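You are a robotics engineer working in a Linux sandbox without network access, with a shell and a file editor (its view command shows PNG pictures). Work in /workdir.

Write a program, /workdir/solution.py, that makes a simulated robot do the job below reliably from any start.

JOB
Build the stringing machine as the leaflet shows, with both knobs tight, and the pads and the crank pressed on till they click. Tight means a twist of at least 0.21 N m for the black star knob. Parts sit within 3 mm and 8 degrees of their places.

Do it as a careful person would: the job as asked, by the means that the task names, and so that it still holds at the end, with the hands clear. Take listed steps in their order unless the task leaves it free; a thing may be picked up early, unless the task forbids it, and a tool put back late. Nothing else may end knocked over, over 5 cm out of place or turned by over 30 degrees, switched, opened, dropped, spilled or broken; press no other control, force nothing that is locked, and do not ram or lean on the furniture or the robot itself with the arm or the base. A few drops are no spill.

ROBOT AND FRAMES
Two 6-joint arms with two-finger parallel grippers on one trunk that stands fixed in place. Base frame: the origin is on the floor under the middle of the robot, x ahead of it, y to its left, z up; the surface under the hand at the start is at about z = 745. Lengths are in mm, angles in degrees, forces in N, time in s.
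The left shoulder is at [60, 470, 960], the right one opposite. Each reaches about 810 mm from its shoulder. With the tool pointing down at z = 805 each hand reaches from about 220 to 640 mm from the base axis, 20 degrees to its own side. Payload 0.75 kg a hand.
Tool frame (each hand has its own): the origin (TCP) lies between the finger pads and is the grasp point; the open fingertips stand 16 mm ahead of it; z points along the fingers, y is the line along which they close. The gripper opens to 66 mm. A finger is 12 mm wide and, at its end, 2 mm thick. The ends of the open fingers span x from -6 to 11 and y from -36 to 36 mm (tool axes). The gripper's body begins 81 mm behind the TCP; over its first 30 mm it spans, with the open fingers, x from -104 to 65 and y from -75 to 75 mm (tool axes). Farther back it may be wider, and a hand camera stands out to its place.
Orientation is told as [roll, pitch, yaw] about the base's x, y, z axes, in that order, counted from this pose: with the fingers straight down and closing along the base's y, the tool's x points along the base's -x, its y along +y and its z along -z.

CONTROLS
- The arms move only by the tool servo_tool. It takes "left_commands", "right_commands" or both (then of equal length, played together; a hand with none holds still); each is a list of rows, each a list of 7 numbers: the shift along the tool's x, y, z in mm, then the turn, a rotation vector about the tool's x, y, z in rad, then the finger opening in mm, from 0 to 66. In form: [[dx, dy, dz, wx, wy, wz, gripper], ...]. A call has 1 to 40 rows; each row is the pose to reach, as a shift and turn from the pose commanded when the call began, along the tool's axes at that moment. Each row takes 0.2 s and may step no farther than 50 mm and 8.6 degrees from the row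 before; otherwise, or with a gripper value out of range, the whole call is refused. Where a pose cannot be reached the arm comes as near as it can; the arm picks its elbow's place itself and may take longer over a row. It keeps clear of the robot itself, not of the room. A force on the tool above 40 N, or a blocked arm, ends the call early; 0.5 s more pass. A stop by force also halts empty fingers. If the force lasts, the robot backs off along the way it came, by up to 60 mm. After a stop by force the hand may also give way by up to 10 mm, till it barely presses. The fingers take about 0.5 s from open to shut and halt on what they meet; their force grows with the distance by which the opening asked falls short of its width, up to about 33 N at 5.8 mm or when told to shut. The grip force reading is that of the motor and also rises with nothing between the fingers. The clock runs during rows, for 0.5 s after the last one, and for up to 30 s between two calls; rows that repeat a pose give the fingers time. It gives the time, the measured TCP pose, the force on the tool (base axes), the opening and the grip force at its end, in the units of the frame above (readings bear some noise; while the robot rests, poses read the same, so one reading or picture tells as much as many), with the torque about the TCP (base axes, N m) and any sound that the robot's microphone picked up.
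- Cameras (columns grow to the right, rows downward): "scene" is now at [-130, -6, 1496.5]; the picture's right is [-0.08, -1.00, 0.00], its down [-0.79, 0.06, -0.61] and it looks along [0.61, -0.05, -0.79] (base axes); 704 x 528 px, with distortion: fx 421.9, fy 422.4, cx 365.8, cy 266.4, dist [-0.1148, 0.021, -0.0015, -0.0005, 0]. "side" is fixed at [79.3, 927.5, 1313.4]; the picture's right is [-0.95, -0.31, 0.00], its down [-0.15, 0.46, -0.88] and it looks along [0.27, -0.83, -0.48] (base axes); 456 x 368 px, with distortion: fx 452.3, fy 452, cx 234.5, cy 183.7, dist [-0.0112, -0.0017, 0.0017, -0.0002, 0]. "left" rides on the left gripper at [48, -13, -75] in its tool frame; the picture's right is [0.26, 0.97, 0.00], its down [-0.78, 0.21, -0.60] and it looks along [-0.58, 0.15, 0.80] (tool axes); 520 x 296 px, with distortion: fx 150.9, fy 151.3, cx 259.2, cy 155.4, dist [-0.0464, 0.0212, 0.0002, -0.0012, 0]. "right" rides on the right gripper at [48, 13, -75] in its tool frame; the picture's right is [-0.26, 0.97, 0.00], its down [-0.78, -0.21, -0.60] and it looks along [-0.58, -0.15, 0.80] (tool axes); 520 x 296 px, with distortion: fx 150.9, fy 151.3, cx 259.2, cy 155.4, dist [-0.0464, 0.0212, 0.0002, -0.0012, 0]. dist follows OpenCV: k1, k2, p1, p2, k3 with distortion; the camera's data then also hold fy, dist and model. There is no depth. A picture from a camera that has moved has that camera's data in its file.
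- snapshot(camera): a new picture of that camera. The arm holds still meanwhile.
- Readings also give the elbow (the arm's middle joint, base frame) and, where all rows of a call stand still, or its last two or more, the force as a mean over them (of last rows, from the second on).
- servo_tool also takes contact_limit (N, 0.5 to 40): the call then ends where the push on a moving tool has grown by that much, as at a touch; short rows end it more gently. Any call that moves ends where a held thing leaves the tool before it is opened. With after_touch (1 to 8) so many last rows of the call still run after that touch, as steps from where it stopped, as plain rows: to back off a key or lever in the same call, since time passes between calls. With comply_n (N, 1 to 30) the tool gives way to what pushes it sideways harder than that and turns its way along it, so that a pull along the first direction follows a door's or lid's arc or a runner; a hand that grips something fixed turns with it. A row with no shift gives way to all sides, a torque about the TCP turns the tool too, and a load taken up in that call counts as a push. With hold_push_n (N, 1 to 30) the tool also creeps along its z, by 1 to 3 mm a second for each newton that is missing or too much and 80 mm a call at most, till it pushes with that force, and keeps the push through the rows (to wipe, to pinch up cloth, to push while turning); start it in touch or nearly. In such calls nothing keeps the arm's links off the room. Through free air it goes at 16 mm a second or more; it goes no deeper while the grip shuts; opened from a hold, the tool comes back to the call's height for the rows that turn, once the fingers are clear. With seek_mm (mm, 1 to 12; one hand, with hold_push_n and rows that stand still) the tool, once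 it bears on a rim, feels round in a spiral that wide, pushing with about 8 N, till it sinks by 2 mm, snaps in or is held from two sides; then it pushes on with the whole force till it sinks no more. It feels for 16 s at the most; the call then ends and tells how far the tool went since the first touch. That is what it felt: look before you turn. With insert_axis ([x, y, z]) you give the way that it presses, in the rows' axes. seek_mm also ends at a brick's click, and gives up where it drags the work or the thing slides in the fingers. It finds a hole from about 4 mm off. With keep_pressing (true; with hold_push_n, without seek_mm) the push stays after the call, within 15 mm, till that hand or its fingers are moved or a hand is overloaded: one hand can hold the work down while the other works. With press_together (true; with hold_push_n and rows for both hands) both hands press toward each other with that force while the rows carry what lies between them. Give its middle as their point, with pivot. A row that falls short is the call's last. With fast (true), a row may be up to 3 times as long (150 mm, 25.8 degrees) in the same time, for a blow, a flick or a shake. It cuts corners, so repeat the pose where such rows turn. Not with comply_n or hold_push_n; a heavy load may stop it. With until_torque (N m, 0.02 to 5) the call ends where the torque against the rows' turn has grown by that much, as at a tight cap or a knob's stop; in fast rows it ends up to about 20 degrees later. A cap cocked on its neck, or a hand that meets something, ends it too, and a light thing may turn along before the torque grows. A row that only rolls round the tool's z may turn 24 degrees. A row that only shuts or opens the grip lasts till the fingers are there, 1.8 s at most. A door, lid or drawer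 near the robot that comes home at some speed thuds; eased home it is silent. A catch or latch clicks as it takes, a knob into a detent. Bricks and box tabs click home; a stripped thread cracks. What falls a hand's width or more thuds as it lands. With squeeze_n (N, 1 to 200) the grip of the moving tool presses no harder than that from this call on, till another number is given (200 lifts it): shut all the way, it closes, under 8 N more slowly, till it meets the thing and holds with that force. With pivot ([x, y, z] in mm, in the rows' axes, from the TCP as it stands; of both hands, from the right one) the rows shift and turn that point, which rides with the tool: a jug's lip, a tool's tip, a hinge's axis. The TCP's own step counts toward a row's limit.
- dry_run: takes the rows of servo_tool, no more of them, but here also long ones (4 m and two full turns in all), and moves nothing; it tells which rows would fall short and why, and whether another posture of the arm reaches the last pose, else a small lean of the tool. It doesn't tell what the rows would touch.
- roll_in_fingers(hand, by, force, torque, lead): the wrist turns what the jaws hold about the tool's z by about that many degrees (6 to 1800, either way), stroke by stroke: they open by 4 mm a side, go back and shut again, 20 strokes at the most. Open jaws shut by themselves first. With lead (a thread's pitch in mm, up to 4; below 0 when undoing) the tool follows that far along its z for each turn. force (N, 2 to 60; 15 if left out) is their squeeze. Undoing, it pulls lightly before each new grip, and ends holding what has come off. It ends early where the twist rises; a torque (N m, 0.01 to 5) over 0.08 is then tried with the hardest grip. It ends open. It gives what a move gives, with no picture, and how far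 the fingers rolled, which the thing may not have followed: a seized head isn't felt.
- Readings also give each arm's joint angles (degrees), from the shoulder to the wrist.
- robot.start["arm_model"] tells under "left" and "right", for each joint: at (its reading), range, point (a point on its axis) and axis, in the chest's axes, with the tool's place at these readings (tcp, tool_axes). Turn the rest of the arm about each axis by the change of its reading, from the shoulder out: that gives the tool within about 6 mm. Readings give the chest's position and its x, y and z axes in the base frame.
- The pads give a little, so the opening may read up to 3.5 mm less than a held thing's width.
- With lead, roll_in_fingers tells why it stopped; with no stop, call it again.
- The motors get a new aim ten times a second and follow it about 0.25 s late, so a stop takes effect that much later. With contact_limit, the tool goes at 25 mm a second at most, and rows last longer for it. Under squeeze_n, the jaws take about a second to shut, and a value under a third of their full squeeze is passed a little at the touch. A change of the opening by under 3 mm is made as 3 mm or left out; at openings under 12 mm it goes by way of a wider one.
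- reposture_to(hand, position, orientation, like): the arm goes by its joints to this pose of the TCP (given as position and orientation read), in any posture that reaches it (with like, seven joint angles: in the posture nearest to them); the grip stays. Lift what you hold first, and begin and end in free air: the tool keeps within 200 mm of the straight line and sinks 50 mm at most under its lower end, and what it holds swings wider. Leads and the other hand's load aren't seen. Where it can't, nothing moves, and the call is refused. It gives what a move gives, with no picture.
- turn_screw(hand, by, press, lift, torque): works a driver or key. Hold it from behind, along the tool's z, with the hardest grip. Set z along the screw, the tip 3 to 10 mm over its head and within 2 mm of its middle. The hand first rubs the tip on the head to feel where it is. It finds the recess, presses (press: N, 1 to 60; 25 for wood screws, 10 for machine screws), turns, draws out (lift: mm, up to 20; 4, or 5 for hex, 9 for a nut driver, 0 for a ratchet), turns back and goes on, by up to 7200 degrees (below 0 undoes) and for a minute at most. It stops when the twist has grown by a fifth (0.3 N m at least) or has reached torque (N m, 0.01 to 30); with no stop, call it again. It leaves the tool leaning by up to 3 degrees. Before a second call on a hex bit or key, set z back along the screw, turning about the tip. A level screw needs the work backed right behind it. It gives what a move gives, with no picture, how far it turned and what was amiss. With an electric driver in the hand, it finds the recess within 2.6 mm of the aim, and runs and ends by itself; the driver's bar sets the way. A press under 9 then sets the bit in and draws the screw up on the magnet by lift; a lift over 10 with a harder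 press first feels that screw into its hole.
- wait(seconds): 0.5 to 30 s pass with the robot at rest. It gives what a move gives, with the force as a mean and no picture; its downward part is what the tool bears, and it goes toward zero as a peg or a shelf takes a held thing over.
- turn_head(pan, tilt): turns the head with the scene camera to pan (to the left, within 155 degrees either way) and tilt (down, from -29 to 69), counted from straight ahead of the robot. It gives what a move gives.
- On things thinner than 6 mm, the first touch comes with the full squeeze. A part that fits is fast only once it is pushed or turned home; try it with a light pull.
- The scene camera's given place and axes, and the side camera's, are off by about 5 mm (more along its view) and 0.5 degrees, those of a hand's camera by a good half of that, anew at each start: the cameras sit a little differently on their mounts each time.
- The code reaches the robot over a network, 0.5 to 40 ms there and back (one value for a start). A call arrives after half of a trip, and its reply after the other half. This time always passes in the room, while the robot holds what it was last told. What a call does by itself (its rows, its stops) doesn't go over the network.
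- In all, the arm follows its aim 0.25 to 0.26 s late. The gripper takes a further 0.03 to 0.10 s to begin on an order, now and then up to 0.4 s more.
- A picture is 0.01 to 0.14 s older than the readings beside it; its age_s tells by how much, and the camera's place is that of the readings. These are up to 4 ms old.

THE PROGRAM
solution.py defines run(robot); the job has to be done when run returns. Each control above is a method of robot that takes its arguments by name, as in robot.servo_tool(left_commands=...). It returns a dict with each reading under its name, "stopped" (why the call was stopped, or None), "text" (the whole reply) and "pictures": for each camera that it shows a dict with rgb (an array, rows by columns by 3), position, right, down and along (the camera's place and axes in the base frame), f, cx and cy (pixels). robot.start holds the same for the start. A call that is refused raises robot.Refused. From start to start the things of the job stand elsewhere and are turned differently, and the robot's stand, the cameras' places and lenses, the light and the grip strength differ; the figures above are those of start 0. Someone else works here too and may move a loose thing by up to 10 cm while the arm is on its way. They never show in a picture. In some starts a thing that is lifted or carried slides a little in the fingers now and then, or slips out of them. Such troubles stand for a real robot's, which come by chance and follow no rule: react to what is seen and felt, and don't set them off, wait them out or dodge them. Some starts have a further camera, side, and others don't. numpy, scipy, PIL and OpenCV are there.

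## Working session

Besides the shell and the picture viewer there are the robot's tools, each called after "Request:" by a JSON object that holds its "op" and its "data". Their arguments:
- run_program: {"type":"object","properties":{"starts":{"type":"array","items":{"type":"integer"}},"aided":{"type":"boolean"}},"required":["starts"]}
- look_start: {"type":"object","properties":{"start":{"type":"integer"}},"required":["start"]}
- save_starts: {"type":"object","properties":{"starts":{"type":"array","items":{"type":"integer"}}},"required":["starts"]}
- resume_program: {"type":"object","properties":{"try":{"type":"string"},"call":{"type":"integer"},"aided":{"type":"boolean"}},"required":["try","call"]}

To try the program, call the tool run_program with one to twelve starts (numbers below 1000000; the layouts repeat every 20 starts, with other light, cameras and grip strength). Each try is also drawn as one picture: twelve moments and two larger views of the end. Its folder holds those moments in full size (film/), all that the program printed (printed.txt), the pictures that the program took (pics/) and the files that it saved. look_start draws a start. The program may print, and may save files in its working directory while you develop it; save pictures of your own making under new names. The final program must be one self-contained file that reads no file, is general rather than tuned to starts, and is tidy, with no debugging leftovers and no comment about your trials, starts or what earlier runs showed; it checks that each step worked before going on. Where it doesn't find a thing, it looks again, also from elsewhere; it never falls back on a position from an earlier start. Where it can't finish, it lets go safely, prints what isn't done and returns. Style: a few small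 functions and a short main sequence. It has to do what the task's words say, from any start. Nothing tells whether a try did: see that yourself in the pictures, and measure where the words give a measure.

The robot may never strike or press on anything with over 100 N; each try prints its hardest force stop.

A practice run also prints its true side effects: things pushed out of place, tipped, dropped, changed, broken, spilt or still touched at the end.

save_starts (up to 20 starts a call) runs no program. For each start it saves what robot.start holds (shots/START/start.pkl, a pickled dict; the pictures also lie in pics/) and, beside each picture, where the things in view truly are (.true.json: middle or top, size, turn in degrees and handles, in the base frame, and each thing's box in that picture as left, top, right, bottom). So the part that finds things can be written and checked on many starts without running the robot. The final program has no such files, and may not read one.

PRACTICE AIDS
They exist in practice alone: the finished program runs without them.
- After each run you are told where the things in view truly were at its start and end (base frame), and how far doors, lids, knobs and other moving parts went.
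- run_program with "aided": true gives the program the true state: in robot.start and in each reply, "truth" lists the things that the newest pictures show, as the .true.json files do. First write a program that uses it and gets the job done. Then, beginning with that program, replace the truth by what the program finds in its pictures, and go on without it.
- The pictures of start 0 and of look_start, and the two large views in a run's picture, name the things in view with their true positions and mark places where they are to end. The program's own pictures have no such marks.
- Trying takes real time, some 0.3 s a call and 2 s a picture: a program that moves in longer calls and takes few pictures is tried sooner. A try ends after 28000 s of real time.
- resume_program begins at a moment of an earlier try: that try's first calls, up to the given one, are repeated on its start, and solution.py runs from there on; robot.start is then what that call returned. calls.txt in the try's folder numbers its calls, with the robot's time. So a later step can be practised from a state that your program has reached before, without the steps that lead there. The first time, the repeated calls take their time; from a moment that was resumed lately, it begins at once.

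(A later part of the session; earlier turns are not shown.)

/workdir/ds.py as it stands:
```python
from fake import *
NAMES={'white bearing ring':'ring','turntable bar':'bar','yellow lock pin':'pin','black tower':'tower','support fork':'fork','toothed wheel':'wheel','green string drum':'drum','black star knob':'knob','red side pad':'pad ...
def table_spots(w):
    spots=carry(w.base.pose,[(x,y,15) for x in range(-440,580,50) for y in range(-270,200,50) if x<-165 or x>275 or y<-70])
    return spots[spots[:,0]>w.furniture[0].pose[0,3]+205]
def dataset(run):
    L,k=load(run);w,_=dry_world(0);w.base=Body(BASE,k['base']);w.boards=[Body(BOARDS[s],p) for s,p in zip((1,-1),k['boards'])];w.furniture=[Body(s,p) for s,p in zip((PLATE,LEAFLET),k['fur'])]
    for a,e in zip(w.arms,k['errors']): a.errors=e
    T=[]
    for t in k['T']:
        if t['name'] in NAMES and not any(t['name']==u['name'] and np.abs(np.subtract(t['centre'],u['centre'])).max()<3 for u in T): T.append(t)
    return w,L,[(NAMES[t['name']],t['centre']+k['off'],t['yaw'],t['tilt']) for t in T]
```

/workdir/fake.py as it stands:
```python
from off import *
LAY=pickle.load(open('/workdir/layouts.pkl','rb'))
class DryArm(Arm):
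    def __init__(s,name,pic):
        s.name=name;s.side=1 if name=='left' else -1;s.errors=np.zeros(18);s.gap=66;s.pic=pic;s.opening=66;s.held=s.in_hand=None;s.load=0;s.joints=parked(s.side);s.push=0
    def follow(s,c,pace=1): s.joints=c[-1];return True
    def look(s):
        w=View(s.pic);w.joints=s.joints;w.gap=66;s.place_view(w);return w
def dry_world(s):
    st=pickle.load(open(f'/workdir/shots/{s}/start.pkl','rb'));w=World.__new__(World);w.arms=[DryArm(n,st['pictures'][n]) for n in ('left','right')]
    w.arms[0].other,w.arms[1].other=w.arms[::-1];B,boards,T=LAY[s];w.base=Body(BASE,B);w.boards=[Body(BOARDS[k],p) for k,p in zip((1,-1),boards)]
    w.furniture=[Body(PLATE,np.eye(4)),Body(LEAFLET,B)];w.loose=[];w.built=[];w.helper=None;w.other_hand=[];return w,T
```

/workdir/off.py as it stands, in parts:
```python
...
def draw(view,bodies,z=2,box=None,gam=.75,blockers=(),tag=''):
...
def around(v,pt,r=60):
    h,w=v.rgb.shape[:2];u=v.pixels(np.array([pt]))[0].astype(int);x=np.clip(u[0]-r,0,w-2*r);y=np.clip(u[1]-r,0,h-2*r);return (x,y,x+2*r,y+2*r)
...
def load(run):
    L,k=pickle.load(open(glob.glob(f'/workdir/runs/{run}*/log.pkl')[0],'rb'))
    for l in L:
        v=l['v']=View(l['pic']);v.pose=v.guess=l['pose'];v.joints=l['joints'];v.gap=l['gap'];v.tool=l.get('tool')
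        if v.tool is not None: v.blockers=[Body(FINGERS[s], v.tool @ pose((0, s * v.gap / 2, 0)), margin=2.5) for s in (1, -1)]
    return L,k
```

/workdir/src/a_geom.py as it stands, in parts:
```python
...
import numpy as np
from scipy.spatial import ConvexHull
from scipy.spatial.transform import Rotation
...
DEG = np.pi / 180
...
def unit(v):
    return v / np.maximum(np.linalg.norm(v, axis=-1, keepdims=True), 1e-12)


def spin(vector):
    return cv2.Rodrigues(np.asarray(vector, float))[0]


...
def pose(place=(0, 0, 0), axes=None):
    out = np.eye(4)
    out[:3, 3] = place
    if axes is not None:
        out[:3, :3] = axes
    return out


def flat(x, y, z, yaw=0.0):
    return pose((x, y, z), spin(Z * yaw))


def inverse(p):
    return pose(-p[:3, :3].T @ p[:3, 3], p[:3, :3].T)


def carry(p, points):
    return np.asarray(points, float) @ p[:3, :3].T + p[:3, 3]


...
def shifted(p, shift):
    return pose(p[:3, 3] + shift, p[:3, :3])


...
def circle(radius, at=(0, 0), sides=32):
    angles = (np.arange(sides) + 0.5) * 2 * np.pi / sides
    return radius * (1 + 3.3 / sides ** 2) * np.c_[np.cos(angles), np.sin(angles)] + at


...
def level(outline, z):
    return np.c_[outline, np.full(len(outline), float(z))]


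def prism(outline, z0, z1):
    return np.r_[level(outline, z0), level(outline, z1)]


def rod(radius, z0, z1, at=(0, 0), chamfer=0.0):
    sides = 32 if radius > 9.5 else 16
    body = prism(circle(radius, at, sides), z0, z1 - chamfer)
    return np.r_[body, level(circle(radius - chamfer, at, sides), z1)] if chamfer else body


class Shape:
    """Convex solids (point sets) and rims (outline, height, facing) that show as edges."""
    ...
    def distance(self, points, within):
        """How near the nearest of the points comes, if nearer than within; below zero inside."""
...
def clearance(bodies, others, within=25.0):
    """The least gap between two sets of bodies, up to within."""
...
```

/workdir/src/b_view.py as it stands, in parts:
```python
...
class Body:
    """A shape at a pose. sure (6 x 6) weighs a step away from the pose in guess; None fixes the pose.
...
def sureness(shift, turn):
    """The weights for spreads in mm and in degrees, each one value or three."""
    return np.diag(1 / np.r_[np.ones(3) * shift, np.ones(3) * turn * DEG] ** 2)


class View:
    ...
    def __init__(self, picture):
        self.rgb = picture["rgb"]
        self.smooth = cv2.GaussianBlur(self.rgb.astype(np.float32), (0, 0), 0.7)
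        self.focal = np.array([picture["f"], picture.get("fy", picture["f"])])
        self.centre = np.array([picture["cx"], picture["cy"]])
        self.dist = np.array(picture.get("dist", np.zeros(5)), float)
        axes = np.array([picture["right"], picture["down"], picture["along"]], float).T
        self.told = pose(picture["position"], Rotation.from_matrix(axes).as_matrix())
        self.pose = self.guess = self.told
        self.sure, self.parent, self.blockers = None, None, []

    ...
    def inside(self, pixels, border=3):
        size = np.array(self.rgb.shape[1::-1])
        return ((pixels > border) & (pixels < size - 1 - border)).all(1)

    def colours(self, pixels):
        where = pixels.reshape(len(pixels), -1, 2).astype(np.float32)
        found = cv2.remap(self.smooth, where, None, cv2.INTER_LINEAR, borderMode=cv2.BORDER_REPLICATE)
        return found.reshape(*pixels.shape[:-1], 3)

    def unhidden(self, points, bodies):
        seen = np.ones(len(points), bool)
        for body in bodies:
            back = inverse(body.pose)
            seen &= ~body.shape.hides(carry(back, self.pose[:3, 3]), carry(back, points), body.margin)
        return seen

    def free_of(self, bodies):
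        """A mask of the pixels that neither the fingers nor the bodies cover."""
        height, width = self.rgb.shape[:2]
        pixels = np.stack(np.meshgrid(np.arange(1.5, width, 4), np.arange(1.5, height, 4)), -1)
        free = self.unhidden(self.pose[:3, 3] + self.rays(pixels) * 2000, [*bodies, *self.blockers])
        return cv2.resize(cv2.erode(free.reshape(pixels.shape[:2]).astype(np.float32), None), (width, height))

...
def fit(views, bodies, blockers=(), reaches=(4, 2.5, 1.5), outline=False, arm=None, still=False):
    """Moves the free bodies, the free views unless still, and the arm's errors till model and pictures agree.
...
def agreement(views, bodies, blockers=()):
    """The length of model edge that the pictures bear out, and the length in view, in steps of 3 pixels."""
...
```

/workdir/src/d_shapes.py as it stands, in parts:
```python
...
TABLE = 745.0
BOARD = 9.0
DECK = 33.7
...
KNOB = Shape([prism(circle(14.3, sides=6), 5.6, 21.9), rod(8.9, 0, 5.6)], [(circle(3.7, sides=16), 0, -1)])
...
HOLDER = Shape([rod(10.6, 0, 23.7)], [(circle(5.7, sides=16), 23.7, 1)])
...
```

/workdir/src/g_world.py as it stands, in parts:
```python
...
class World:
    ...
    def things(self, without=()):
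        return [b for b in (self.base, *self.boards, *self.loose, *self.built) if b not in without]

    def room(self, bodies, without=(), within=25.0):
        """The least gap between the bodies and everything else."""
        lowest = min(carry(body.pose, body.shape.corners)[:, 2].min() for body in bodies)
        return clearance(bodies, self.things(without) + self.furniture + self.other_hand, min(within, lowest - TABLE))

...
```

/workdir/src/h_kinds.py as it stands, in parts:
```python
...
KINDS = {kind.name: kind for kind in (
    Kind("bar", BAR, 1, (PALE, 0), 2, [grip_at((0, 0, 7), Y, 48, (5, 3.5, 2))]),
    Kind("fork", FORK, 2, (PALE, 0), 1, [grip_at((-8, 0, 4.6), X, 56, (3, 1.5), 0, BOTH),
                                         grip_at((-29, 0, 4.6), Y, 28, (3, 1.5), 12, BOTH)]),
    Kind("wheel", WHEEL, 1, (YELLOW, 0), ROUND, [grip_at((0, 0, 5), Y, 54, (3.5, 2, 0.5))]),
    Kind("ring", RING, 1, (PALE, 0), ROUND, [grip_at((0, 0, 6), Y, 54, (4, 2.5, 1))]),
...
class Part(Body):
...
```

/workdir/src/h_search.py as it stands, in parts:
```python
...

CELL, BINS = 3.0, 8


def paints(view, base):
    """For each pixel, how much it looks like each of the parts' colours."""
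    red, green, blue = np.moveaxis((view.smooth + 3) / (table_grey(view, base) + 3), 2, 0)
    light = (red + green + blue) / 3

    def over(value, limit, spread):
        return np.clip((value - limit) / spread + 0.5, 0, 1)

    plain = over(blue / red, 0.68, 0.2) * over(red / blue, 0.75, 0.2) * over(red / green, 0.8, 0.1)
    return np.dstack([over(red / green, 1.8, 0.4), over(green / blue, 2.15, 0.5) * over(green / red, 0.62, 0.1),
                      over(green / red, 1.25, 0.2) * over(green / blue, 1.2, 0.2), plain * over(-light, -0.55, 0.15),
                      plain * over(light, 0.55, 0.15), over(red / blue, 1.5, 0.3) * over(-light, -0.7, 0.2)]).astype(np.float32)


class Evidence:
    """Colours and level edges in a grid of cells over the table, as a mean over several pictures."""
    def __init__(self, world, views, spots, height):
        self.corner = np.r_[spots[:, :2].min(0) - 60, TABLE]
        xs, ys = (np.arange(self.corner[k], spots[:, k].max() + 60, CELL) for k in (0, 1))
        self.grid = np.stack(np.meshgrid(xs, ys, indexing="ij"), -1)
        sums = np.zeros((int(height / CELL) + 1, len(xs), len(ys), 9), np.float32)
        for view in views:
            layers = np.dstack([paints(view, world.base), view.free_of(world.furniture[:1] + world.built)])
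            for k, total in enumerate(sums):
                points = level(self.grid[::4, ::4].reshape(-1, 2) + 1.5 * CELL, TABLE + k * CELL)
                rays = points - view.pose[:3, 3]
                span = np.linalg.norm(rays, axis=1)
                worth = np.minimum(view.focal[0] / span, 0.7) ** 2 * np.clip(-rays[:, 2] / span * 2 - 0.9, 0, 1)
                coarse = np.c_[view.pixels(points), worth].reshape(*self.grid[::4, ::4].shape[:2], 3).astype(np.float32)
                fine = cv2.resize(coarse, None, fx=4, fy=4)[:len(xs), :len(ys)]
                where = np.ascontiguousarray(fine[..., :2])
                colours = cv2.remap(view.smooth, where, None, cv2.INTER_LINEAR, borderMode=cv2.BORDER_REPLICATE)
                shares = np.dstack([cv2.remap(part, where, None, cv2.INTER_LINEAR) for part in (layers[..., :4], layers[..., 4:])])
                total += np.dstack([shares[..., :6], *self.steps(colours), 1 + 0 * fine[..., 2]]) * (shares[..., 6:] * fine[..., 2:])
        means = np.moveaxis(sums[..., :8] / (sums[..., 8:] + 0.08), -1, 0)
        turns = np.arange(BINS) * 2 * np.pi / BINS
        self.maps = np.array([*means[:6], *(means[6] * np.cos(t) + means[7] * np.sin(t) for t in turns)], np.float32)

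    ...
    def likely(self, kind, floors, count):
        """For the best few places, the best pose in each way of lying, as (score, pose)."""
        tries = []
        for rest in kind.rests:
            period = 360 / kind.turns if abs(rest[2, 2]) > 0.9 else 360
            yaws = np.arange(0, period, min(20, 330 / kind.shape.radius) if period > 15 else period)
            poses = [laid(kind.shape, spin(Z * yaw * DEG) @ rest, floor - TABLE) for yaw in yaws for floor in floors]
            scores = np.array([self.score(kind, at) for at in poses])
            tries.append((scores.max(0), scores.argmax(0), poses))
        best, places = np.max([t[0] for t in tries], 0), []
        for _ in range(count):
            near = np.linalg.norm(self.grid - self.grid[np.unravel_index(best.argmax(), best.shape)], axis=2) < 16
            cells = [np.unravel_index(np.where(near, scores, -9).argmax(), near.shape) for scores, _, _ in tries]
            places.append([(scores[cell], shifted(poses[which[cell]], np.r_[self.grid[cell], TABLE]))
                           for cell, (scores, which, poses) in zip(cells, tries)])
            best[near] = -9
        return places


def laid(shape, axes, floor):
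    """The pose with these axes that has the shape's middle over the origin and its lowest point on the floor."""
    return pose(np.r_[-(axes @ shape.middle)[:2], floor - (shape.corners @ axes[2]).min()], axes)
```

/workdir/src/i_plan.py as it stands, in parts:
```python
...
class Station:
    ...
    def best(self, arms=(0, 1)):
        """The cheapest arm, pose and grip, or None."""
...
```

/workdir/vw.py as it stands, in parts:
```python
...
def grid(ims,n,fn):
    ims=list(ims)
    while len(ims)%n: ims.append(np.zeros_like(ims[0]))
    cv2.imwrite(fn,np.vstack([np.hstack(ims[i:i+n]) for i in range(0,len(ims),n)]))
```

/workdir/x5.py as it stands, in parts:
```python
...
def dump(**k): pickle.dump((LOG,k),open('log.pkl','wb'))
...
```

View /workdir/v/a.png

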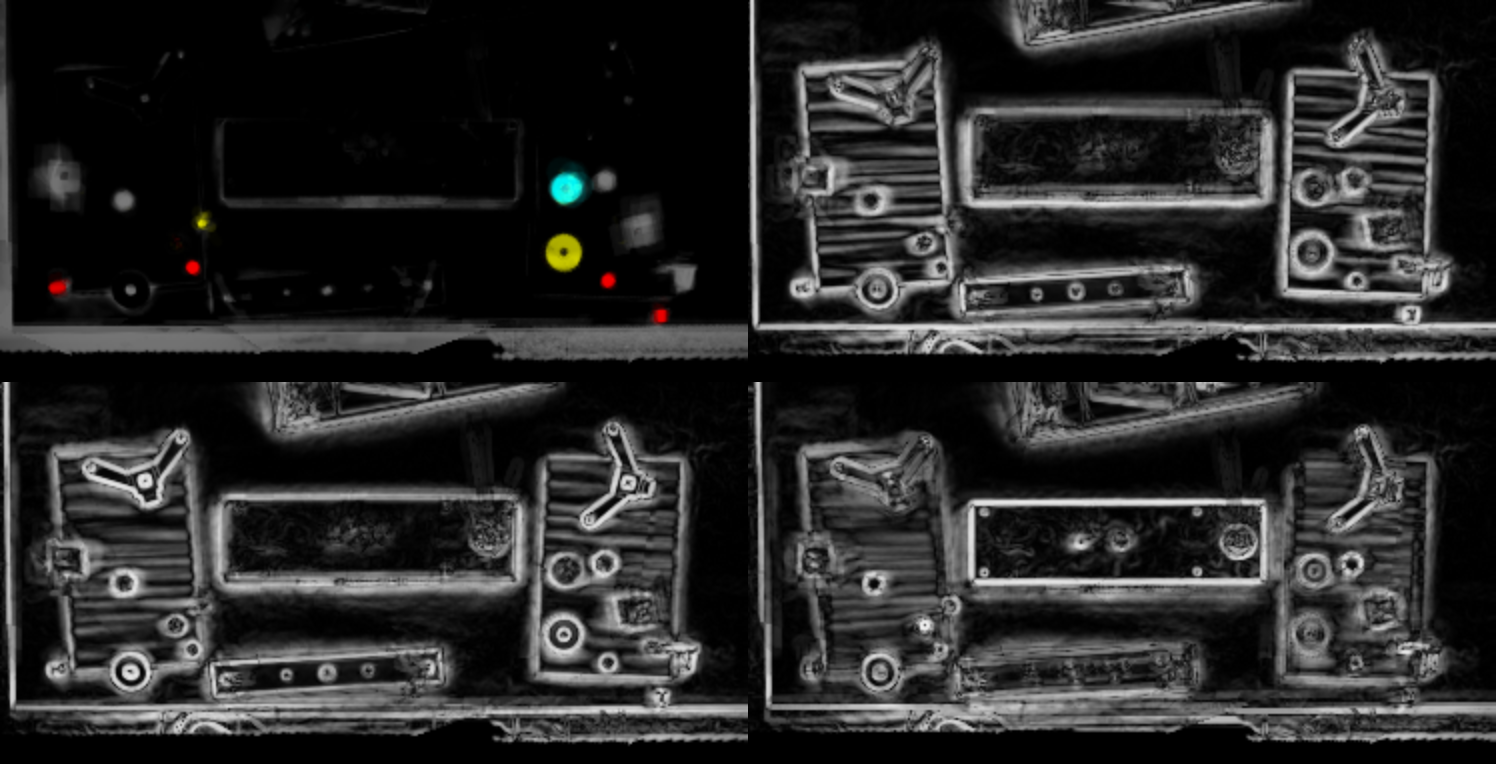

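```bash
cd /workdir; python3 - <<'E'
s=open('/workdir/src/h_search.py').read()
old=s[s.index('        best, places = np.max'):s.index('def laid')]
new='''        best, places = np.where(self.wanted, np.max([t[0] for t in tries], 0), -9), []
        for _ in range(count):
            apart = np.linalg.norm(self.grid - self.grid[np.unravel_index(best.argmax(), best.shape)], axis=2)
            cells = [np.unravel_index(np.where(apart < 12, scores, -9).argmax(), apart.shape) for scores, _, _ in tries]
            places += [shifted(poses[which[cell]], np.r_[self.grid[cell], TABLE])
                       for cell, (scores, which, poses) in zip(cells, tries) if scores[cell] > max(0.75 * best.max(), 0.4)]
            best[apart < max(16, 0.5 * kind.shape.radius)] = -9
        return places

    def rule_out(self, part):
        """Nothing else lies where this part does."""
        points = carry(part.pose, part.shape.points)[:, :2]
        self.wanted &= cKDTree(points).query(self.grid, distance_upper_bound=9)[0] > 8


'''
s=s.replace(old,new).replace('''"""For the best few places, the best pose in each way of lying, as (score, pose)."""''','''"""For the best few places, the best pose in each way of lying."""''')
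s=s.replace('''        sums = np.zeros((int''','''        self.wanted = cKDTree(spots[:, :2]).query(self.grid)[0] < 50
        sums = np.zeros((int''')
s+='''

def leanings(world, shape, at):
    """The pose set down on what is under it: as it is and, across an edge, also tipped toward the lower side."""
    middle, ways = carry(at, shape.middle), level(circle(1), 0)
    heights = world.ground(middle + ways * min(shape.radius, 50))
    downhill = unit((heights.mean() - heights) @ ways)
    poses = []
    for tilt in (0, 8, 18) if np.ptp(heights) else (0,):
        turned = pose(middle) @ pose(axes=spin(np.cross(Z, downhill) * tilt * DEG)) @ pose(-middle) @ at
        points = carry(turned, shape.points)
        poses.append(shifted(turned, Z * (world.ground(points) - points[:, 2]).max()))
    return poses + [at] * (abs(poses[0][2, 3] - at[2, 3]) > 3)


def refit(world, part, views, reaches=(5, 3, 2, 1.5)):
    """Fits a loose part to several pictures, and lays it exactly level if it nearly is."""
    blockers = world.things([part]) + world.furniture[:1]
    part.guess, part.sure = part.pose, sureness([6, 6, 4], [10, 10, 15])
    fit(views, [part], blockers, reaches, still=True)
    axes, middle = part.pose[:3, :3], part.middle()
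    up = max((rest[2] for rest in part.kind.rests), key=lambda up: up @ axes[2])
    floor = min(FLOORS, key=lambda z: abs(z - carry(part.pose, part.shape.corners)[:, 2].min()))
    even = shifted(laid(part.shape, spin(np.cross(axes @ up, Z)) @ axes, floor), middle * [1, 1, 0])
    part.even = abs(carry(even - part.pose, part.shape.corners)[:, 2]).max() < 2.2
    if part.even:
        part.pose = part.guess = even
        part.sure = sureness([4, 4, 0.05], [0.05, 0.05, 10])
        fit(views, [part], blockers, (2, 1.5), still=True)
    part.guess, part.sure = part.pose, None


def merit(world, part, views):
    """How well the pictures bear the part out, in its edges and its colour; 0 to 1."""
    blockers = world.things([part]) + world.furniture[:1]
    borne, shown = agreement(views, [part], blockers)
    core, shares = carry(part.pose, part.kind.core), [0.5]
    for view in views:
        pixels = view.pixels(core)
        column, row = pixels[view.inside(pixels) & view.unhidden(core, blockers + view.blockers)].round().astype(int).T
        shares += list(paints(view, world.base)[row, column, part.kind.colour])
    return borne / (shown + 3) * min(1, 0.4 + np.mean(shares))


def best_views(views, spot, count=6):
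    views = [view for view in views if view.inside(view.pixels(spot[None]), 8)[0] and view.unhidden(spot[None], view.blockers)[0]]
    return sorted(views, key=lambda view: np.sum((view.pose[:3, 3] - spot) ** 2) ** 1.5
                  / view.focal[0] ** 2 / max(view.pose[2, 3] - spot[2], 1))[:count]


def find_parts(world, views, spots, floors=FLOORS[:2]):
    """Adds to the loose parts those that are missing and that the views show near the spots."""
    evidence = Evidence(world, views, spots, max(floors) - TABLE + 48)
    for part in world.loose:
        evidence.rule_out(part)
    for kind in KINDS.values():
        found = []
        for at in evidence.likely(kind, floors, world.lacking(kind) + 2) if world.lacking(kind) else ():
            seen = best_views(views, carry(at, kind.shape.middle))
            for start in leanings(world, kind.shape, at) if seen else ():
                part = Part(kind, start)
                refit(world, part, seen)
                found.append((merit(world, part, seen), part))
        for worth, part in sorted(found, key=lambda f: -f[0]):
            DEBUG.append((worth,part))
            if worth > 0.4 and world.lacking(kind) and clearance([part], world.loose, 0) > -2.5:
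                world.loose.append(part);part.worth=worth
                evidence.rule_out(part)
DEBUG=[]
'''
s=s.replace("CELL, BINS = 3.0, 8","CELL, BINS = 3.0, 8\nFLOORS = (TABLE, TABLE + BOARD, TABLE + DECK)")
s=s.replace('''    """For each pixel, how much it looks like each of the parts' colours."""
''','''    """For each pixel, how much it looks like each of the parts' colours."""
    if view.paints is not None:
        return view.paints
''').replace('''    return np.dstack([over(red / green, 1.8, 0.4), over(green / blue, 2.15, 0.5) * over(green / red, 0.62, 0.1),
                      over(green / red, 1.25, 0.2) * over(green / blue, 1.2, 0.2), plain * over(-light, -0.55, 0.15),
                      plain * over(light, 0.55, 0.15), over(red / blue, 1.5, 0.3) * over(-light, -0.7, 0.2)]).astype(np.float32)
''','''    view.paints = np.dstack([over(red / green, 1.8, 0.4), over(green / blue, 2.15, 0.5) * over(green / red, 0.62, 0.1),
                             over(green / red, 1.25, 0.2) * over(green / blue, 1.2, 0.2), plain * over(-light, -0.55, 0.15),
                             plain * over(light, 0.55, 0.15), over(red / blue, 1.5, 0.3) * over(-light, -0.7, 0.2)])
    return view.paints
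''')
s=s.replace("layers = np.dstack([paints(view, world.base), view.free_of(world.furniture[:1] + world.built)])","layers = np.dstack([paints(view, world.base), view.free_of(world.furniture[:1] + world.built)]).astype(np.float32)")
open('/workdir/src/h_search.py','w').write(s)
s=open('/workdir/src/b_view.py').read()
s=s.replace("self.sure, self.parent, self.blockers = None, None, []","self.sure, self.parent, self.paints, self.blockers = None, None, None, []")
open('/workdir/src/b_view.py','w').write(s)
s=open('/workdir/src/a_geom.py').read()
s=s.replace("import ConvexHull","import ConvexHull, cKDTree")
open('/workdir/src/a_geom.py','w').write(s)
s=open('/workdir/src/g_world.py').read()
s=s.replace('''    def room(self''','''    def lacking(self, kind):
        return kind.count - sum(part.kind is kind for part in self.loose + self.built)

    def ground(self, points):
        """The height of the table, the board or the base under each point."""
        heights = np.full(len(points), TABLE)
        for body in (*self.boards, self.base):
            slab, local = body.shape.hulls[0], carry(inverse(body.pose), points)
            heights[((local > slab.min(0)) & (local < slab.max(0)))[:, :2].all(1)] = TABLE + slab[:, 2].max()
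        return heights

    def room(self''')
open('/workdir/src/g_world.py','w').write(s)
E
cat > t7.py <<'E'
from ds import *
import sys
ims=[]
for s in sys.argv[1:]:
    w,L,T=dataset('023_start'+s);t0=time.time();V=[l['v'] for l in L if l['tag']!='close'];DEBUG.clear()
    find_parts(w,V,table_spots(w));out=''
    for p in w.loose:
        m=p.middle();t=min([t for t in T if t[0]==p.kind.name] or [(0,m,0,0)],key=lambda t:np.linalg.norm(m-t[1]));tilt=np.degrees(np.arccos(np.clip(p.pose[2,2],-1,1)))
        riv=max([d[0] for d in DEBUG if d[1].kind is p.kind and all(np.linalg.norm(d[1].middle()-q.middle())>6 for q in w.loose if q.kind is p.kind)]+[0])
        alt=max([d[0] for d in DEBUG if d[1].kind is p.kind and np.linalg.norm(d[1].middle()-m)<6 and d[1].pose[:3,2]@p.pose[:3,2]<.9]+[0])
        out+=' | %s %.2f/%.2f/%.2f d%d'%(p.kind.name,p.worth,riv,alt,np.linalg.norm(m-t[1]))+(' t%d/%d'%(tilt,t[3]) if tilt>1 or t[3] else '')+'*'*(not p.even)
        if not p.even or tilt>1 or p.kind.name=='holder': v=best_views(V,m)[0];ims.append(draw(v,[p],z=3,box=around(v,m,36),tag=s+p.kind.name))
    print(s,'%.1fs'%(time.time()-t0),len(w.loose),out)
grid(ims,8,'v/a.png')
E
python3 t7.py 20 21 22 29 33 26
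```

```text
Traceback (most recent call last):
  File "/workdir/t7.py", line 6, in <module>
    find_parts(w,V,table_spots(w));out=''
    ~~~~~~~~~~^^^^^^^^^^^^^^^^^^^^
  File "/workdir/src/h_search.py", line 165, in find_parts
    for start in leanings(world, kind.shape, at) if seen else ():
                 ~~~~~~~~^^^^^^^^^^^^^^^^^^^^^^^
  File "/workdir/src/h_search.py", line 118, in leanings
    return poses + [at] * (abs(poses[0][2, 3] - at[2, 3]) > 3)
                   ~~~~~^~~~~~~~~~~~~~~~~~~~~~~~~~~~~~~~~~~~~~
TypeError: can't multiply sequence by non-int of type 'numpy.bool'
```

View /workdir/v/a.png

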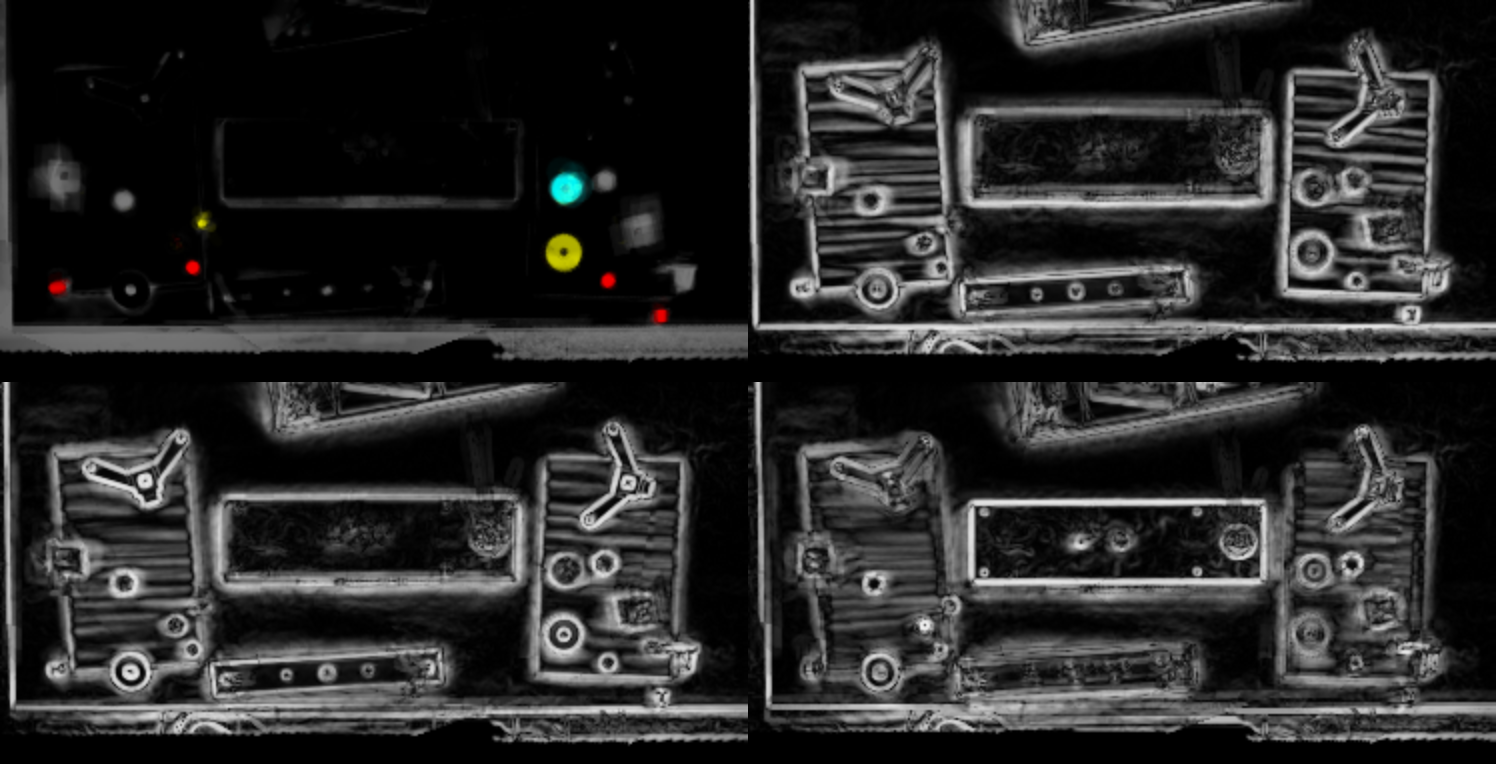

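```bash
cd /workdir; sed -i 's/return poses + \[at\] \* (abs(poses\[0\]\[2, 3\] - at\[2, 3\]) > 3)/return poses + [at] if abs(poses[0][2, 3] - at[2, 3]) > 3 else poses/' src/h_search.py; python3 t7.py 20 21 22 29 33 26
```

```text
20 18.8s 17  | bar 0.62/0.41/0.00 d5 | fork 0.61/0.59/0.00 d4 | fork 0.61/0.59/0.00 d4 | wheel 0.72/0.26/0.00 d6 | ring 0.81/0.34/0.00 d4 | tower 0.76/0.72/0.57 d7 | tower 0.76/0.72/0.57 d7 | drum 0.75/0.23/0.00 d6 | crank 0.64/0.29/0.00 d7 | knob 0.68/0.44/0.46 d7 | knob 0.45/0.44/0.46 d9 t179/0* | pin 0.65/0.37/0.00 d2 | pad 0.73/0.23/0.60 d2 | pad 0.72/0.23/0.54 d3 | pad 0.71/0.23/0.58 d7 | pad 0.67/0.23/0.50 d7 | holder 0.41/0.12/0.00 d0 t5/0*
21 19.1s 16  | bar 0.69/0.38/0.00 d2 | fork 0.60/0.56/0.00 d4* | fork 0.60/0.56/0.00 d4* | wheel 0.52/0.27/0.00 d2 | ring 0.77/0.41/0.00 d3 t14/15* | tower 0.70/0.66/0.51 d2 | tower 0.70/0.66/0.51 d2 | drum 0.78/0.30/0.00 d2 | crank 0.65/0.33/0.00 d2 | knob 0.69/0.21/0.50 d3 | knob 0.66/0.21/0.49 d2 | pin 0.62/0.21/0.26 d3 | pad 0.71/0.17/0.58 d3 | pad 0.70/0.17/0.54 d2 t87/90* | pad 0.69/0.17/0.50 d2 | pad 0.64/0.17/0.51 d2
22 19.8s 17  | bar 0.67/0.38/0.00 d1 | fork 0.66/0.60/0.00 d2 t1/0* | fork 0.66/0.60/0.00 d2 t1/0* | wheel 0.62/0.22/0.00 d1 | ring 0.76/0.36/0.00 d1 | tower 0.77/0.70/0.50 d1 t11/12* | tower 0.77/0.70/0.50 d1 t11/12* | drum 0.74/0.28/0.00 d1 | crank 0.64/0.27/0.00 d2 t89/91* | knob 0.67/0.20/0.52 d1 | knob 0.67/0.20/0.46 d0 t7/0* | pin 0.70/0.30/0.28 d0 | pad 0.73/0.20/0.59 d1 | pad 0.73/0.20/0.55 d0 | pad 0.71/0.20/0.48 d2 t84/90* | pad 0.66/0.20/0.56 d1 | holder 0.44/0.18/0.00 d0
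29 20.1s 17  | bar 0.70/0.44/0.00 d3 | fork 0.65/0.56/0.00 d4 | fork 0.65/0.56/0.00 d4 | wheel 0.69/0.23/0.00 d3 | ring 0.74/0.17/0.00 d2 | tower 0.71/0.24/0.51 d3 | tower 0.69/0.24/0.49 d2 | drum 0.80/0.23/0.00 d3 | crank 0.64/0.30/0.00 d4 | knob 0.73/0.63/0.52 d3* | knob 0.73/0.63/0.52 d3 t2/0* | pin 0.46/0.41/0.00 d12 t179/92* | pad 0.72/0.69/0.58 d3 | pad 0.72/0.69/0.58 d3 | pad 0.72/0.69/0.58 d3 | pad 0.72/0.69/0.57 d2 | holder 0.51/0.43/0.00 d0 t6/0*
33 17.7s 16  | bar 0.68/0.38/0.00 d4 | fork 0.61/0.59/0.00 d3 t1/0* | fork 0.61/0.59/0.00 d3 t1/0* | wheel 0.60/0.29/0.00 d2 | ring 0.79/0.38/0.00 d5 t16/17* | tower 0.80/0.41/0.56 d3 | tower 0.56/0.41/0.80 d5 t88/0* | drum 0.72/0.20/0.00 d3 | crank 0.64/0.29/0.00 d3 | knob 0.73/0.25/0.48 d3 | knob 0.65/0.25/0.43 d5 | pin 0.71/0.55/0.00 d5 | pad 0.73/0.22/0.64 d1 | pad 0.70/0.22/0.59 d5 | pad 0.70/0.22/0.53 d4 | pad 0.69/0.22/0.54 d4 t112/54*
26 20.9s 17  | bar 0.64/0.44/0.00 d5 | fork 0.66/0.60/0.00 d6* | fork 0.66/0.60/0.00 d6* | wheel 0.67/0.26/0.00 d5 | ring 0.73/0.36/0.00 d4 t17/18* | tower 0.74/0.70/0.58 d5 | tower 0.73/0.70/0.58 d4 | drum 0.72/0.23/0.00 d5 | crank 0.57/0.41/0.00 d5 t102/100* | knob 0.72/0.42/0.47 d5 | knob 0.69/0.42/0.49 d4 | pin 0.67/0.45/0.00 d4 | pad 0.67/0.63/0.54 d4 | pad 0.67/0.63/0.54 d4 | pad 0.67/0.63/0.54 d4 | pad 0.64/0.63/0.49 d5 | holder 0.43/0.37/0.00 d0 t3/0*
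```

```bash
cd /workdir; python3 - <<'E'
s=open('/workdir/src/h_search.py').read()
s=s.replace('''            if worth > 0.4 and world.lacking(kind) and clearance([part], world.loose, 0) > -2.5:
''','''            core = carry(part.pose, kind.core)
            if worth > 0.36 and world.lacking(kind) and all(
                    other.shape.distance(carry(inverse(other.pose), core), 0) > -1.5 for other in world.things()):
''')
s=s.replace('''            for start in leanings(world, kind.shape, at) if seen else ():
''','''            centre = carry(at, kind.core).mean(0)
            turned = [flat(*centre, yaw * DEG) @ pose(-centre) @ at for yaw in range(0, 360, 90 if abs(at[2, 2]) < 0.5 else 360)]
            for start in [start for at in turned for start in leanings(world, kind.shape, at) if seen]:
''')
open('/workdir/src/h_search.py','w').write(s)
E
python3 t7.py 20 21 22 29 33 26
```

```text
20 26.4s 17  | bar 0.62/0.41/0.00 d5 | fork 0.61/0.29/0.00 d4 | fork 0.59/0.29/0.00 d7 t1/0* | wheel 0.72/0.26/0.00 d6 | ring 0.81/0.25/0.00 d4 | tower 0.76/0.35/0.57 d7 | tower 0.72/0.35/0.56 d3 | drum 0.75/0.23/0.00 d6 | crank 0.64/0.29/0.00 d7 | knob 0.68/0.45/0.46 d7 | knob 0.45/0.45/0.44 d3 t84/90* | pin 0.65/0.37/0.00 d2 | pad 0.73/0.23/0.60 d2 | pad 0.72/0.23/0.54 d3 | pad 0.71/0.23/0.58 d7 | pad 0.67/0.23/0.53 d7 | holder 0.41/0.00/0.00 d0 t5/0*
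21 27.9s 17  | bar 0.69/0.38/0.00 d2 | fork 0.60/0.38/0.00 d4* | fork 0.56/0.38/0.00 d4 t4/5* | wheel 0.52/0.27/0.00 d2 | ring 0.77/0.41/0.00 d3 t14/15* | tower 0.70/0.36/0.55 d2 | tower 0.66/0.36/0.46 d4 t17/18* | drum 0.78/0.30/0.00 d2 | crank 0.65/0.33/0.00 d2 | knob 0.69/0.39/0.50 d3 | knob 0.66/0.39/0.49 d2 | pin 0.62/0.55/0.26 d3 | pad 0.71/0.17/0.58 d3 | pad 0.70/0.17/0.68 d2 t87/90* | pad 0.69/0.17/0.50 d2 | pad 0.64/0.17/0.51 d2 | holder 0.37/0.00/0.00 d0 t1/0*
22 28.3s 17  | bar 0.67/0.38/0.00 d1 | fork 0.66/0.25/0.00 d2 t1/0* | fork 0.60/0.25/0.00 d0 | wheel 0.62/0.22/0.00 d1 | ring 0.76/0.31/0.00 d1 | tower 0.77/0.29/0.50 d1 t11/12* | tower 0.70/0.29/0.51 d1 | drum 0.74/0.28/0.00 d1 | crank 0.64/0.31/0.25 d1 t89/91* | knob 0.67/0.28/0.52 d1 | knob 0.67/0.28/0.47 d0 t7/0* | pin 0.70/0.56/0.28 d0 | pad 0.73/0.20/0.59 d1 | pad 0.73/0.20/0.55 d0 | pad 0.71/0.20/0.64 d2 t84/90* | pad 0.66/0.20/0.56 d1 | holder 0.44/0.00/0.00 d0
29 29.8s 17  | bar 0.70/0.44/0.00 d3 | fork 0.65/0.25/0.00 d4 | fork 0.56/0.25/0.00 d2 t1/0* | wheel 0.69/0.23/0.00 d3 | ring 0.74/0.17/0.00 d2 | tower 0.71/0.24/0.55 d3 | tower 0.69/0.24/0.51 d2 | drum 0.80/0.23/0.00 d3 | crank 0.64/0.30/0.00 d4 | knob 0.73/0.21/0.52 d3* | knob 0.63/0.21/0.48 d2 | pin 0.59/0.46/0.00 d3 t92/92* | pad 0.72/0.19/0.58 d3 | pad 0.72/0.19/0.57 d2 | pad 0.69/0.19/0.56 d2 | pad 0.67/0.19/0.59 d3 | holder 0.43/0.00/0.00 d0 t3/0*
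33 24.1s 17  | bar 0.68/0.38/0.00 d4 | fork 0.61/0.31/0.00 d3 t1/0* | fork 0.59/0.31/0.00 d6 | wheel 0.60/0.29/0.00 d2 | ring 0.79/0.48/0.00 d5 t16/17* | tower 0.80/0.35/0.57 d3 | tower 0.51/0.35/0.49 d2 t74/14* | drum 0.72/0.21/0.00 d3 | crank 0.64/0.29/0.00 d3 | knob 0.73/0.61/0.56 d3 | knob 0.65/0.61/0.43 d5 | pin 0.71/0.55/0.00 d5 | pad 0.73/0.22/0.64 d1 | pad 0.70/0.22/0.59 d5 | pad 0.70/0.22/0.53 d4 | pad 0.69/0.22/0.65 d4 t112/54* | holder 0.39/0.00/0.00 d0 t4/0*
26 30.0s 17  | bar 0.64/0.44/0.00 d5 | fork 0.66/0.43/0.00 d6* | fork 0.60/0.43/0.00 d5 | wheel 0.67/0.26/0.00 d5 | ring 0.73/0.20/0.00 d4 t17/18* | tower 0.74/0.33/0.58 d5 | tower 0.70/0.33/0.53 d4 | drum 0.72/0.23/0.00 d5 | crank 0.57/0.41/0.00 d5 t102/100* | knob 0.72/0.42/0.49 d5 | knob 0.69/0.42/0.49 d4 | pin 0.67/0.53/0.00 d4 | pad 0.70/0.18/0.69 d6 t90/90 | pad 0.67/0.18/0.54 d4 | pad 0.64/0.18/0.49 d5 | pad 0.63/0.18/0.61 d4 t89/90 | holder 0.37/0.00/0.00 d0 t4/0*
```

View /workdir/v/a.png

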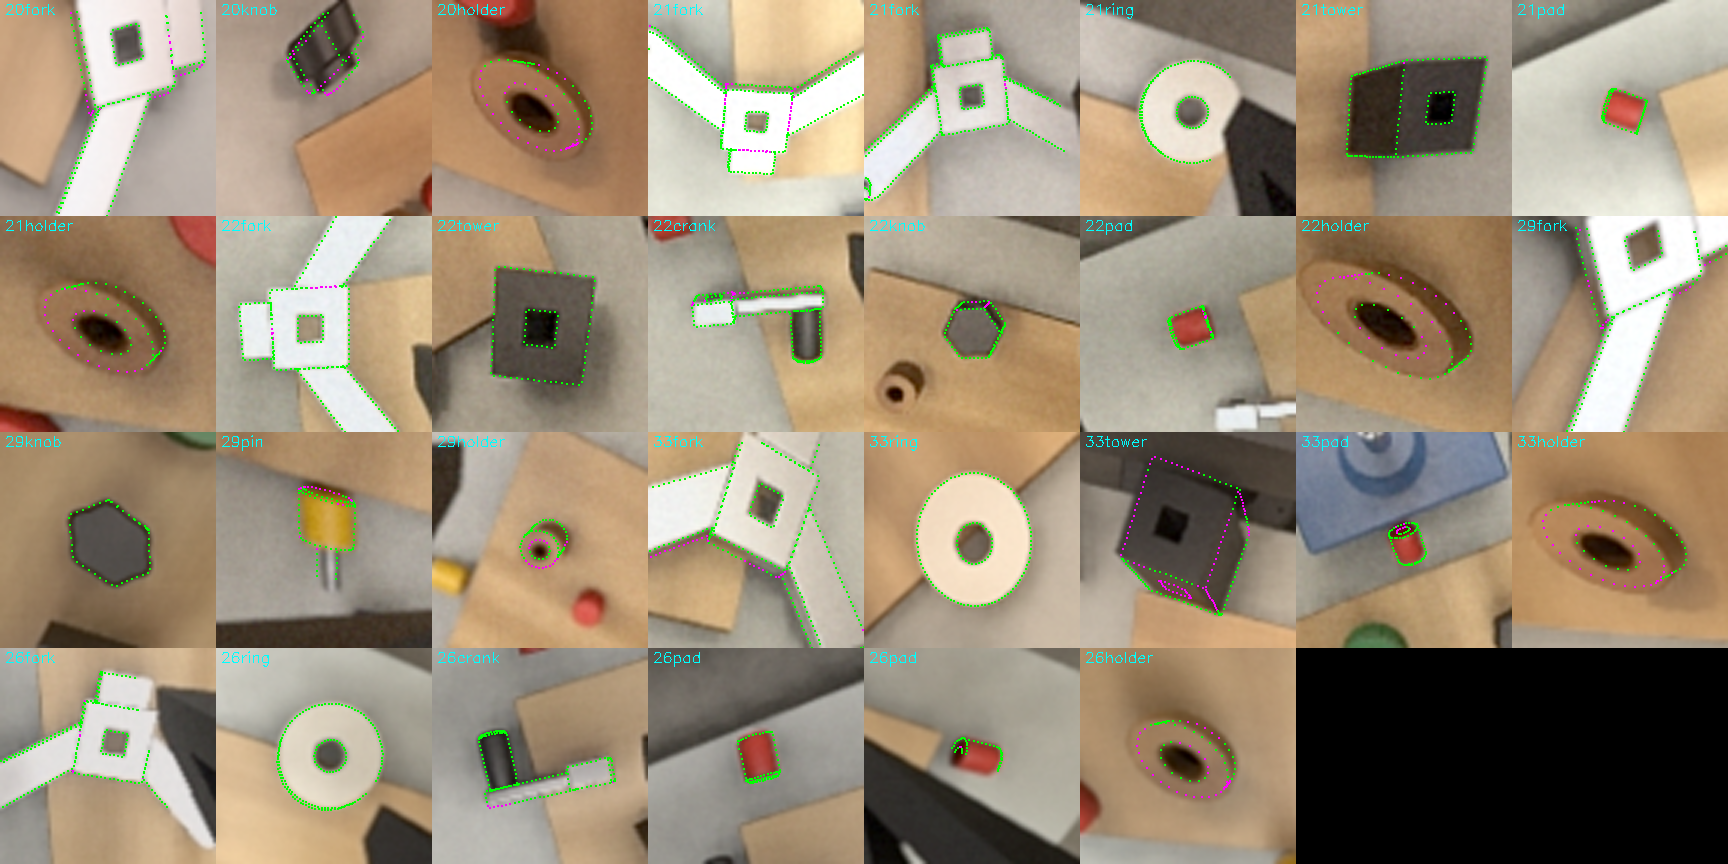

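```bash
cd /workdir; cat > t8.py <<'E'
from ds import *
import sys
S={}
for s in '20 21 22 29 33 26'.split():
    w,L,T=dataset('023_start'+s);V=[l['v'] for l in L if l['tag']!='close'];find_parts(w,V,table_spots(w));S[s]=[(p.kind.name,p.pose,p.even) for p in w.loose]
    o=''
    for p in w.loose:
        q=Part(p.kind,p.pose);q.sure=sureness([6,6,4],[10,10,15]);fit(best_views(V,q.middle()),[q],w.things([p]),(2,1.5),still=True);o+=' %s %.1f'%(p.kind.name[:3],carry(q.pose,q.shape.corners)[:,2].min()-TABLE)
    print(s,o)
pickle.dump(S,open('found.pkl','wb'))
E
python3 t8.py; cat > t9.py <<'E'
from ds import *
S=pickle.load(open('found.pkl','rb'));ims=[]
for s in S:
    w,L,T=dataset('023_start'+s)
    for l in L:
        if l['tag']=='close' and NAMES[l['target']['name']] in('pad','knob'):
            c=l['target']['centre'];n,P,e=min([x for x in S[s] if x[0]==NAMES[l['target']['name']]],key=lambda x:np.linalg.norm(x[1][:3,3]-c));p=Part(KINDS[n],P);v=l['v']
            ims+=[draw(v,b,z=4,box=around(v,p.middle(),24),tag=s,gam=.6) for b in ([],[p])]
grid(ims,8,'v/a.png')
E
python3 t9.py
```

```text
20  bar -1.9 for 9.3 for 7.9 whe 8.8 rin 8.3 tow 8.5 tow 8.6 dru 8.8 cra 8.5 kno 10.0 kno -2.6 pin 8.0 pad 8.9 pad 8.8 pad 9.3 pad -0.3 hol 4.0
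21  bar -1.3 for 9.6 for 1.2 whe 7.9 rin 0.1 tow 9.4 tow -0.2 dru 8.9 cra 7.8 kno 9.4 kno 8.8 pin 8.9 pad 9.5 pad -0.4 pad 8.1 pad -0.1 hol 6.7
22  bar -0.7 for 9.6 for 9.5 whe 8.5 rin 8.9 tow 0.7 tow 9.1 dru 8.8 cra 4.9 kno 9.1 kno 8.1 pin 9.1 pad 9.3 pad 8.9 pad -1.5 pad 9.5 hol 8.1
29  bar -0.2 for 7.6 for 8.9 whe 7.2 rin 9.5 tow 9.8 tow 9.0 dru 8.8 cra 8.1 kno 10.9 kno 8.5 pin -2.9 pad 9.1 pad 8.9 pad 9.0 pad 0.7 hol 6.4
33  bar -1.3 for 8.9 for 8.5 whe 8.1 rin 0.6 tow 8.6 tow -1.1 dru 8.8 cra 9.3 kno 8.1 kno 8.9 pin 9.0 pad -0.1 pad 9.8 pad 9.1 pad 0.2 hol 5.7
26  bar -1.6 for 10.9 for 8.8 whe 8.0 rin 0.1 tow 7.7 tow 8.5 dru 8.7 cra -0.7 kno 8.7 kno 8.8 pin 0.2 pad -1.0 pad 9.8 pad 7.9 pad -0.2 hol 4.5
```

View /workdir/v/a.png

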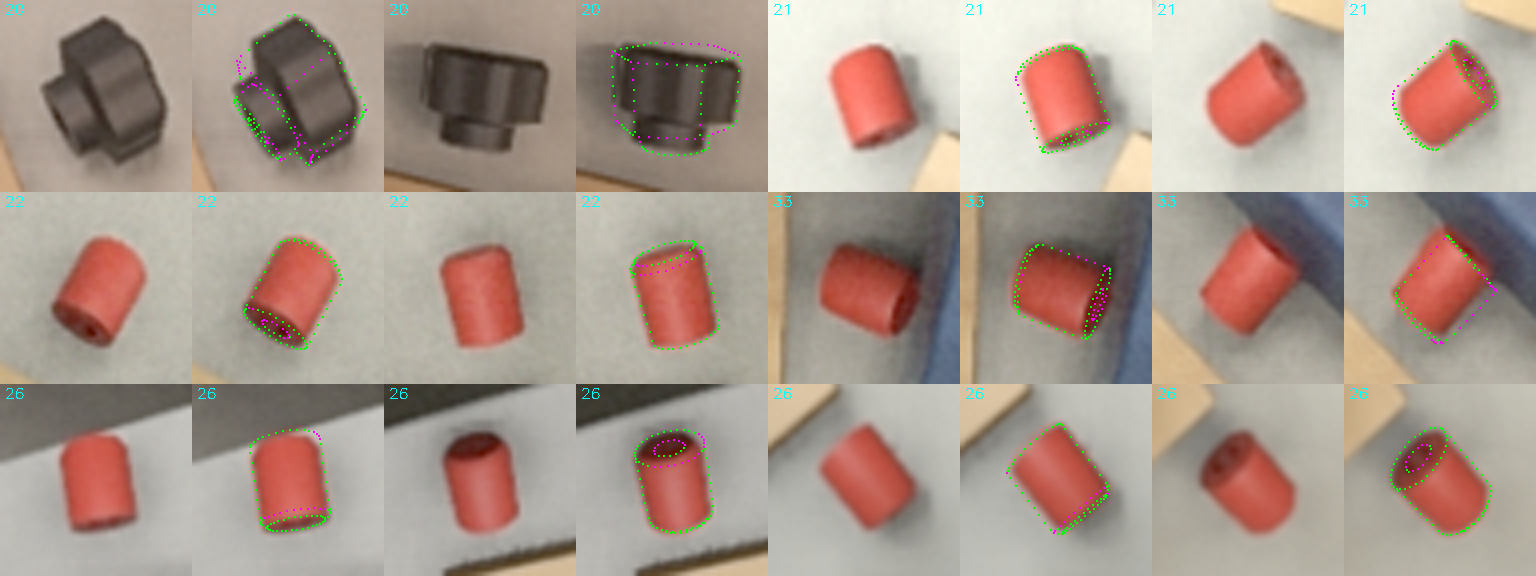

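```bash
cd /workdir; cat > t9.py <<'E'
from ds import *
S=pickle.load(open('found.pkl','rb'));D={s:dataset('023_start'+s) for s in S}
def score(shape,items,sure):
    r=[]
    for s,P,V in items:
        b=Body(shape,P,sure);fit(V,[b],[],(4,2.5,1.5),still=True);r.append(np.divide(*agreement(V,[b])))
    return np.mean(r),b
it=[]
for s in S:
    P=S[s][-1][1];m=carry(P,HOLDER.middle);it.append((s,flat(m[0],m[1],754),best_views([l['v'] for l in D[s][1]],m)))
R=[(score(Shape([rod(r,0,h)],[(circle(i,sides=16),h,1)]),it,sureness([3,3,.05],[.05,.05,1]))[0],r,h,i) for r in (10.5,11,11.5) for h in (22,23,24,25,26) for i in (4.3,5)]
print(sorted(R)[::-1][:5])
P=[x[1] for x in S['20'] if x[0]=='knob'][1];m=carry(P,KNOB.middle);V=best_views([l['v'] for l in D['20'][1]],m,5)
R=[]
for st,r,ro in itertools.product((7,8,9),(7.5,8,8.6),(14,14.5)):
  sh=Shape([prism(circle(ro,sides=6),st,22),rod(r,0,st)],[(circle(3.7,sides=16),0,-1)])
  for roll in (0,30):
    a,b=score(sh,[('20',P@flat(0,0,0,roll*DEG),V)],sureness([6,6,4],[10,10,15]));R.append((round(a,3),st,r,ro,roll,(b.pose[2,:3]).round(2),round(carry(b.pose,sh.middle)[2]-745,1)))
for r in sorted(R,key=lambda r:-r[0])[:5]:print(r)
E
python3 t9.py
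```

```text
[(np.float64(0.6555229077470801), 11.5, 24, 4.3), (np.float64(0.6410160308081461), 11.5, 25, 4.3), (np.float64(0.6388002197209212), 11.5, 23, 4.3), (np.float64(0.6319646246964369), 11.5, 24, 5), (np.float64(0.6204516754442521), 11.5, 23, 5)]
(np.float64(0.556), 7, 8.6, 14, 0, array([0.16, 0.99, 0.05]), np.float64(13.3))
(np.float64(0.553), 8, 8.6, 14, 0, array([0.15, 0.98, 0.09]), np.float64(13.8))
(np.float64(0.548), 9, 8.6, 14.5, 0, array([0.13, 0.99, 0.05]), np.float64(13.5))
(np.float64(0.547), 8, 8.6, 14.5, 0, array([0.13, 0.99, 0.09]), np.float64(13.1))
(np.float64(0.544), 7, 8.6, 14.5, 0, array([0.14, 0.99, 0.05]), np.float64(12.9))
```

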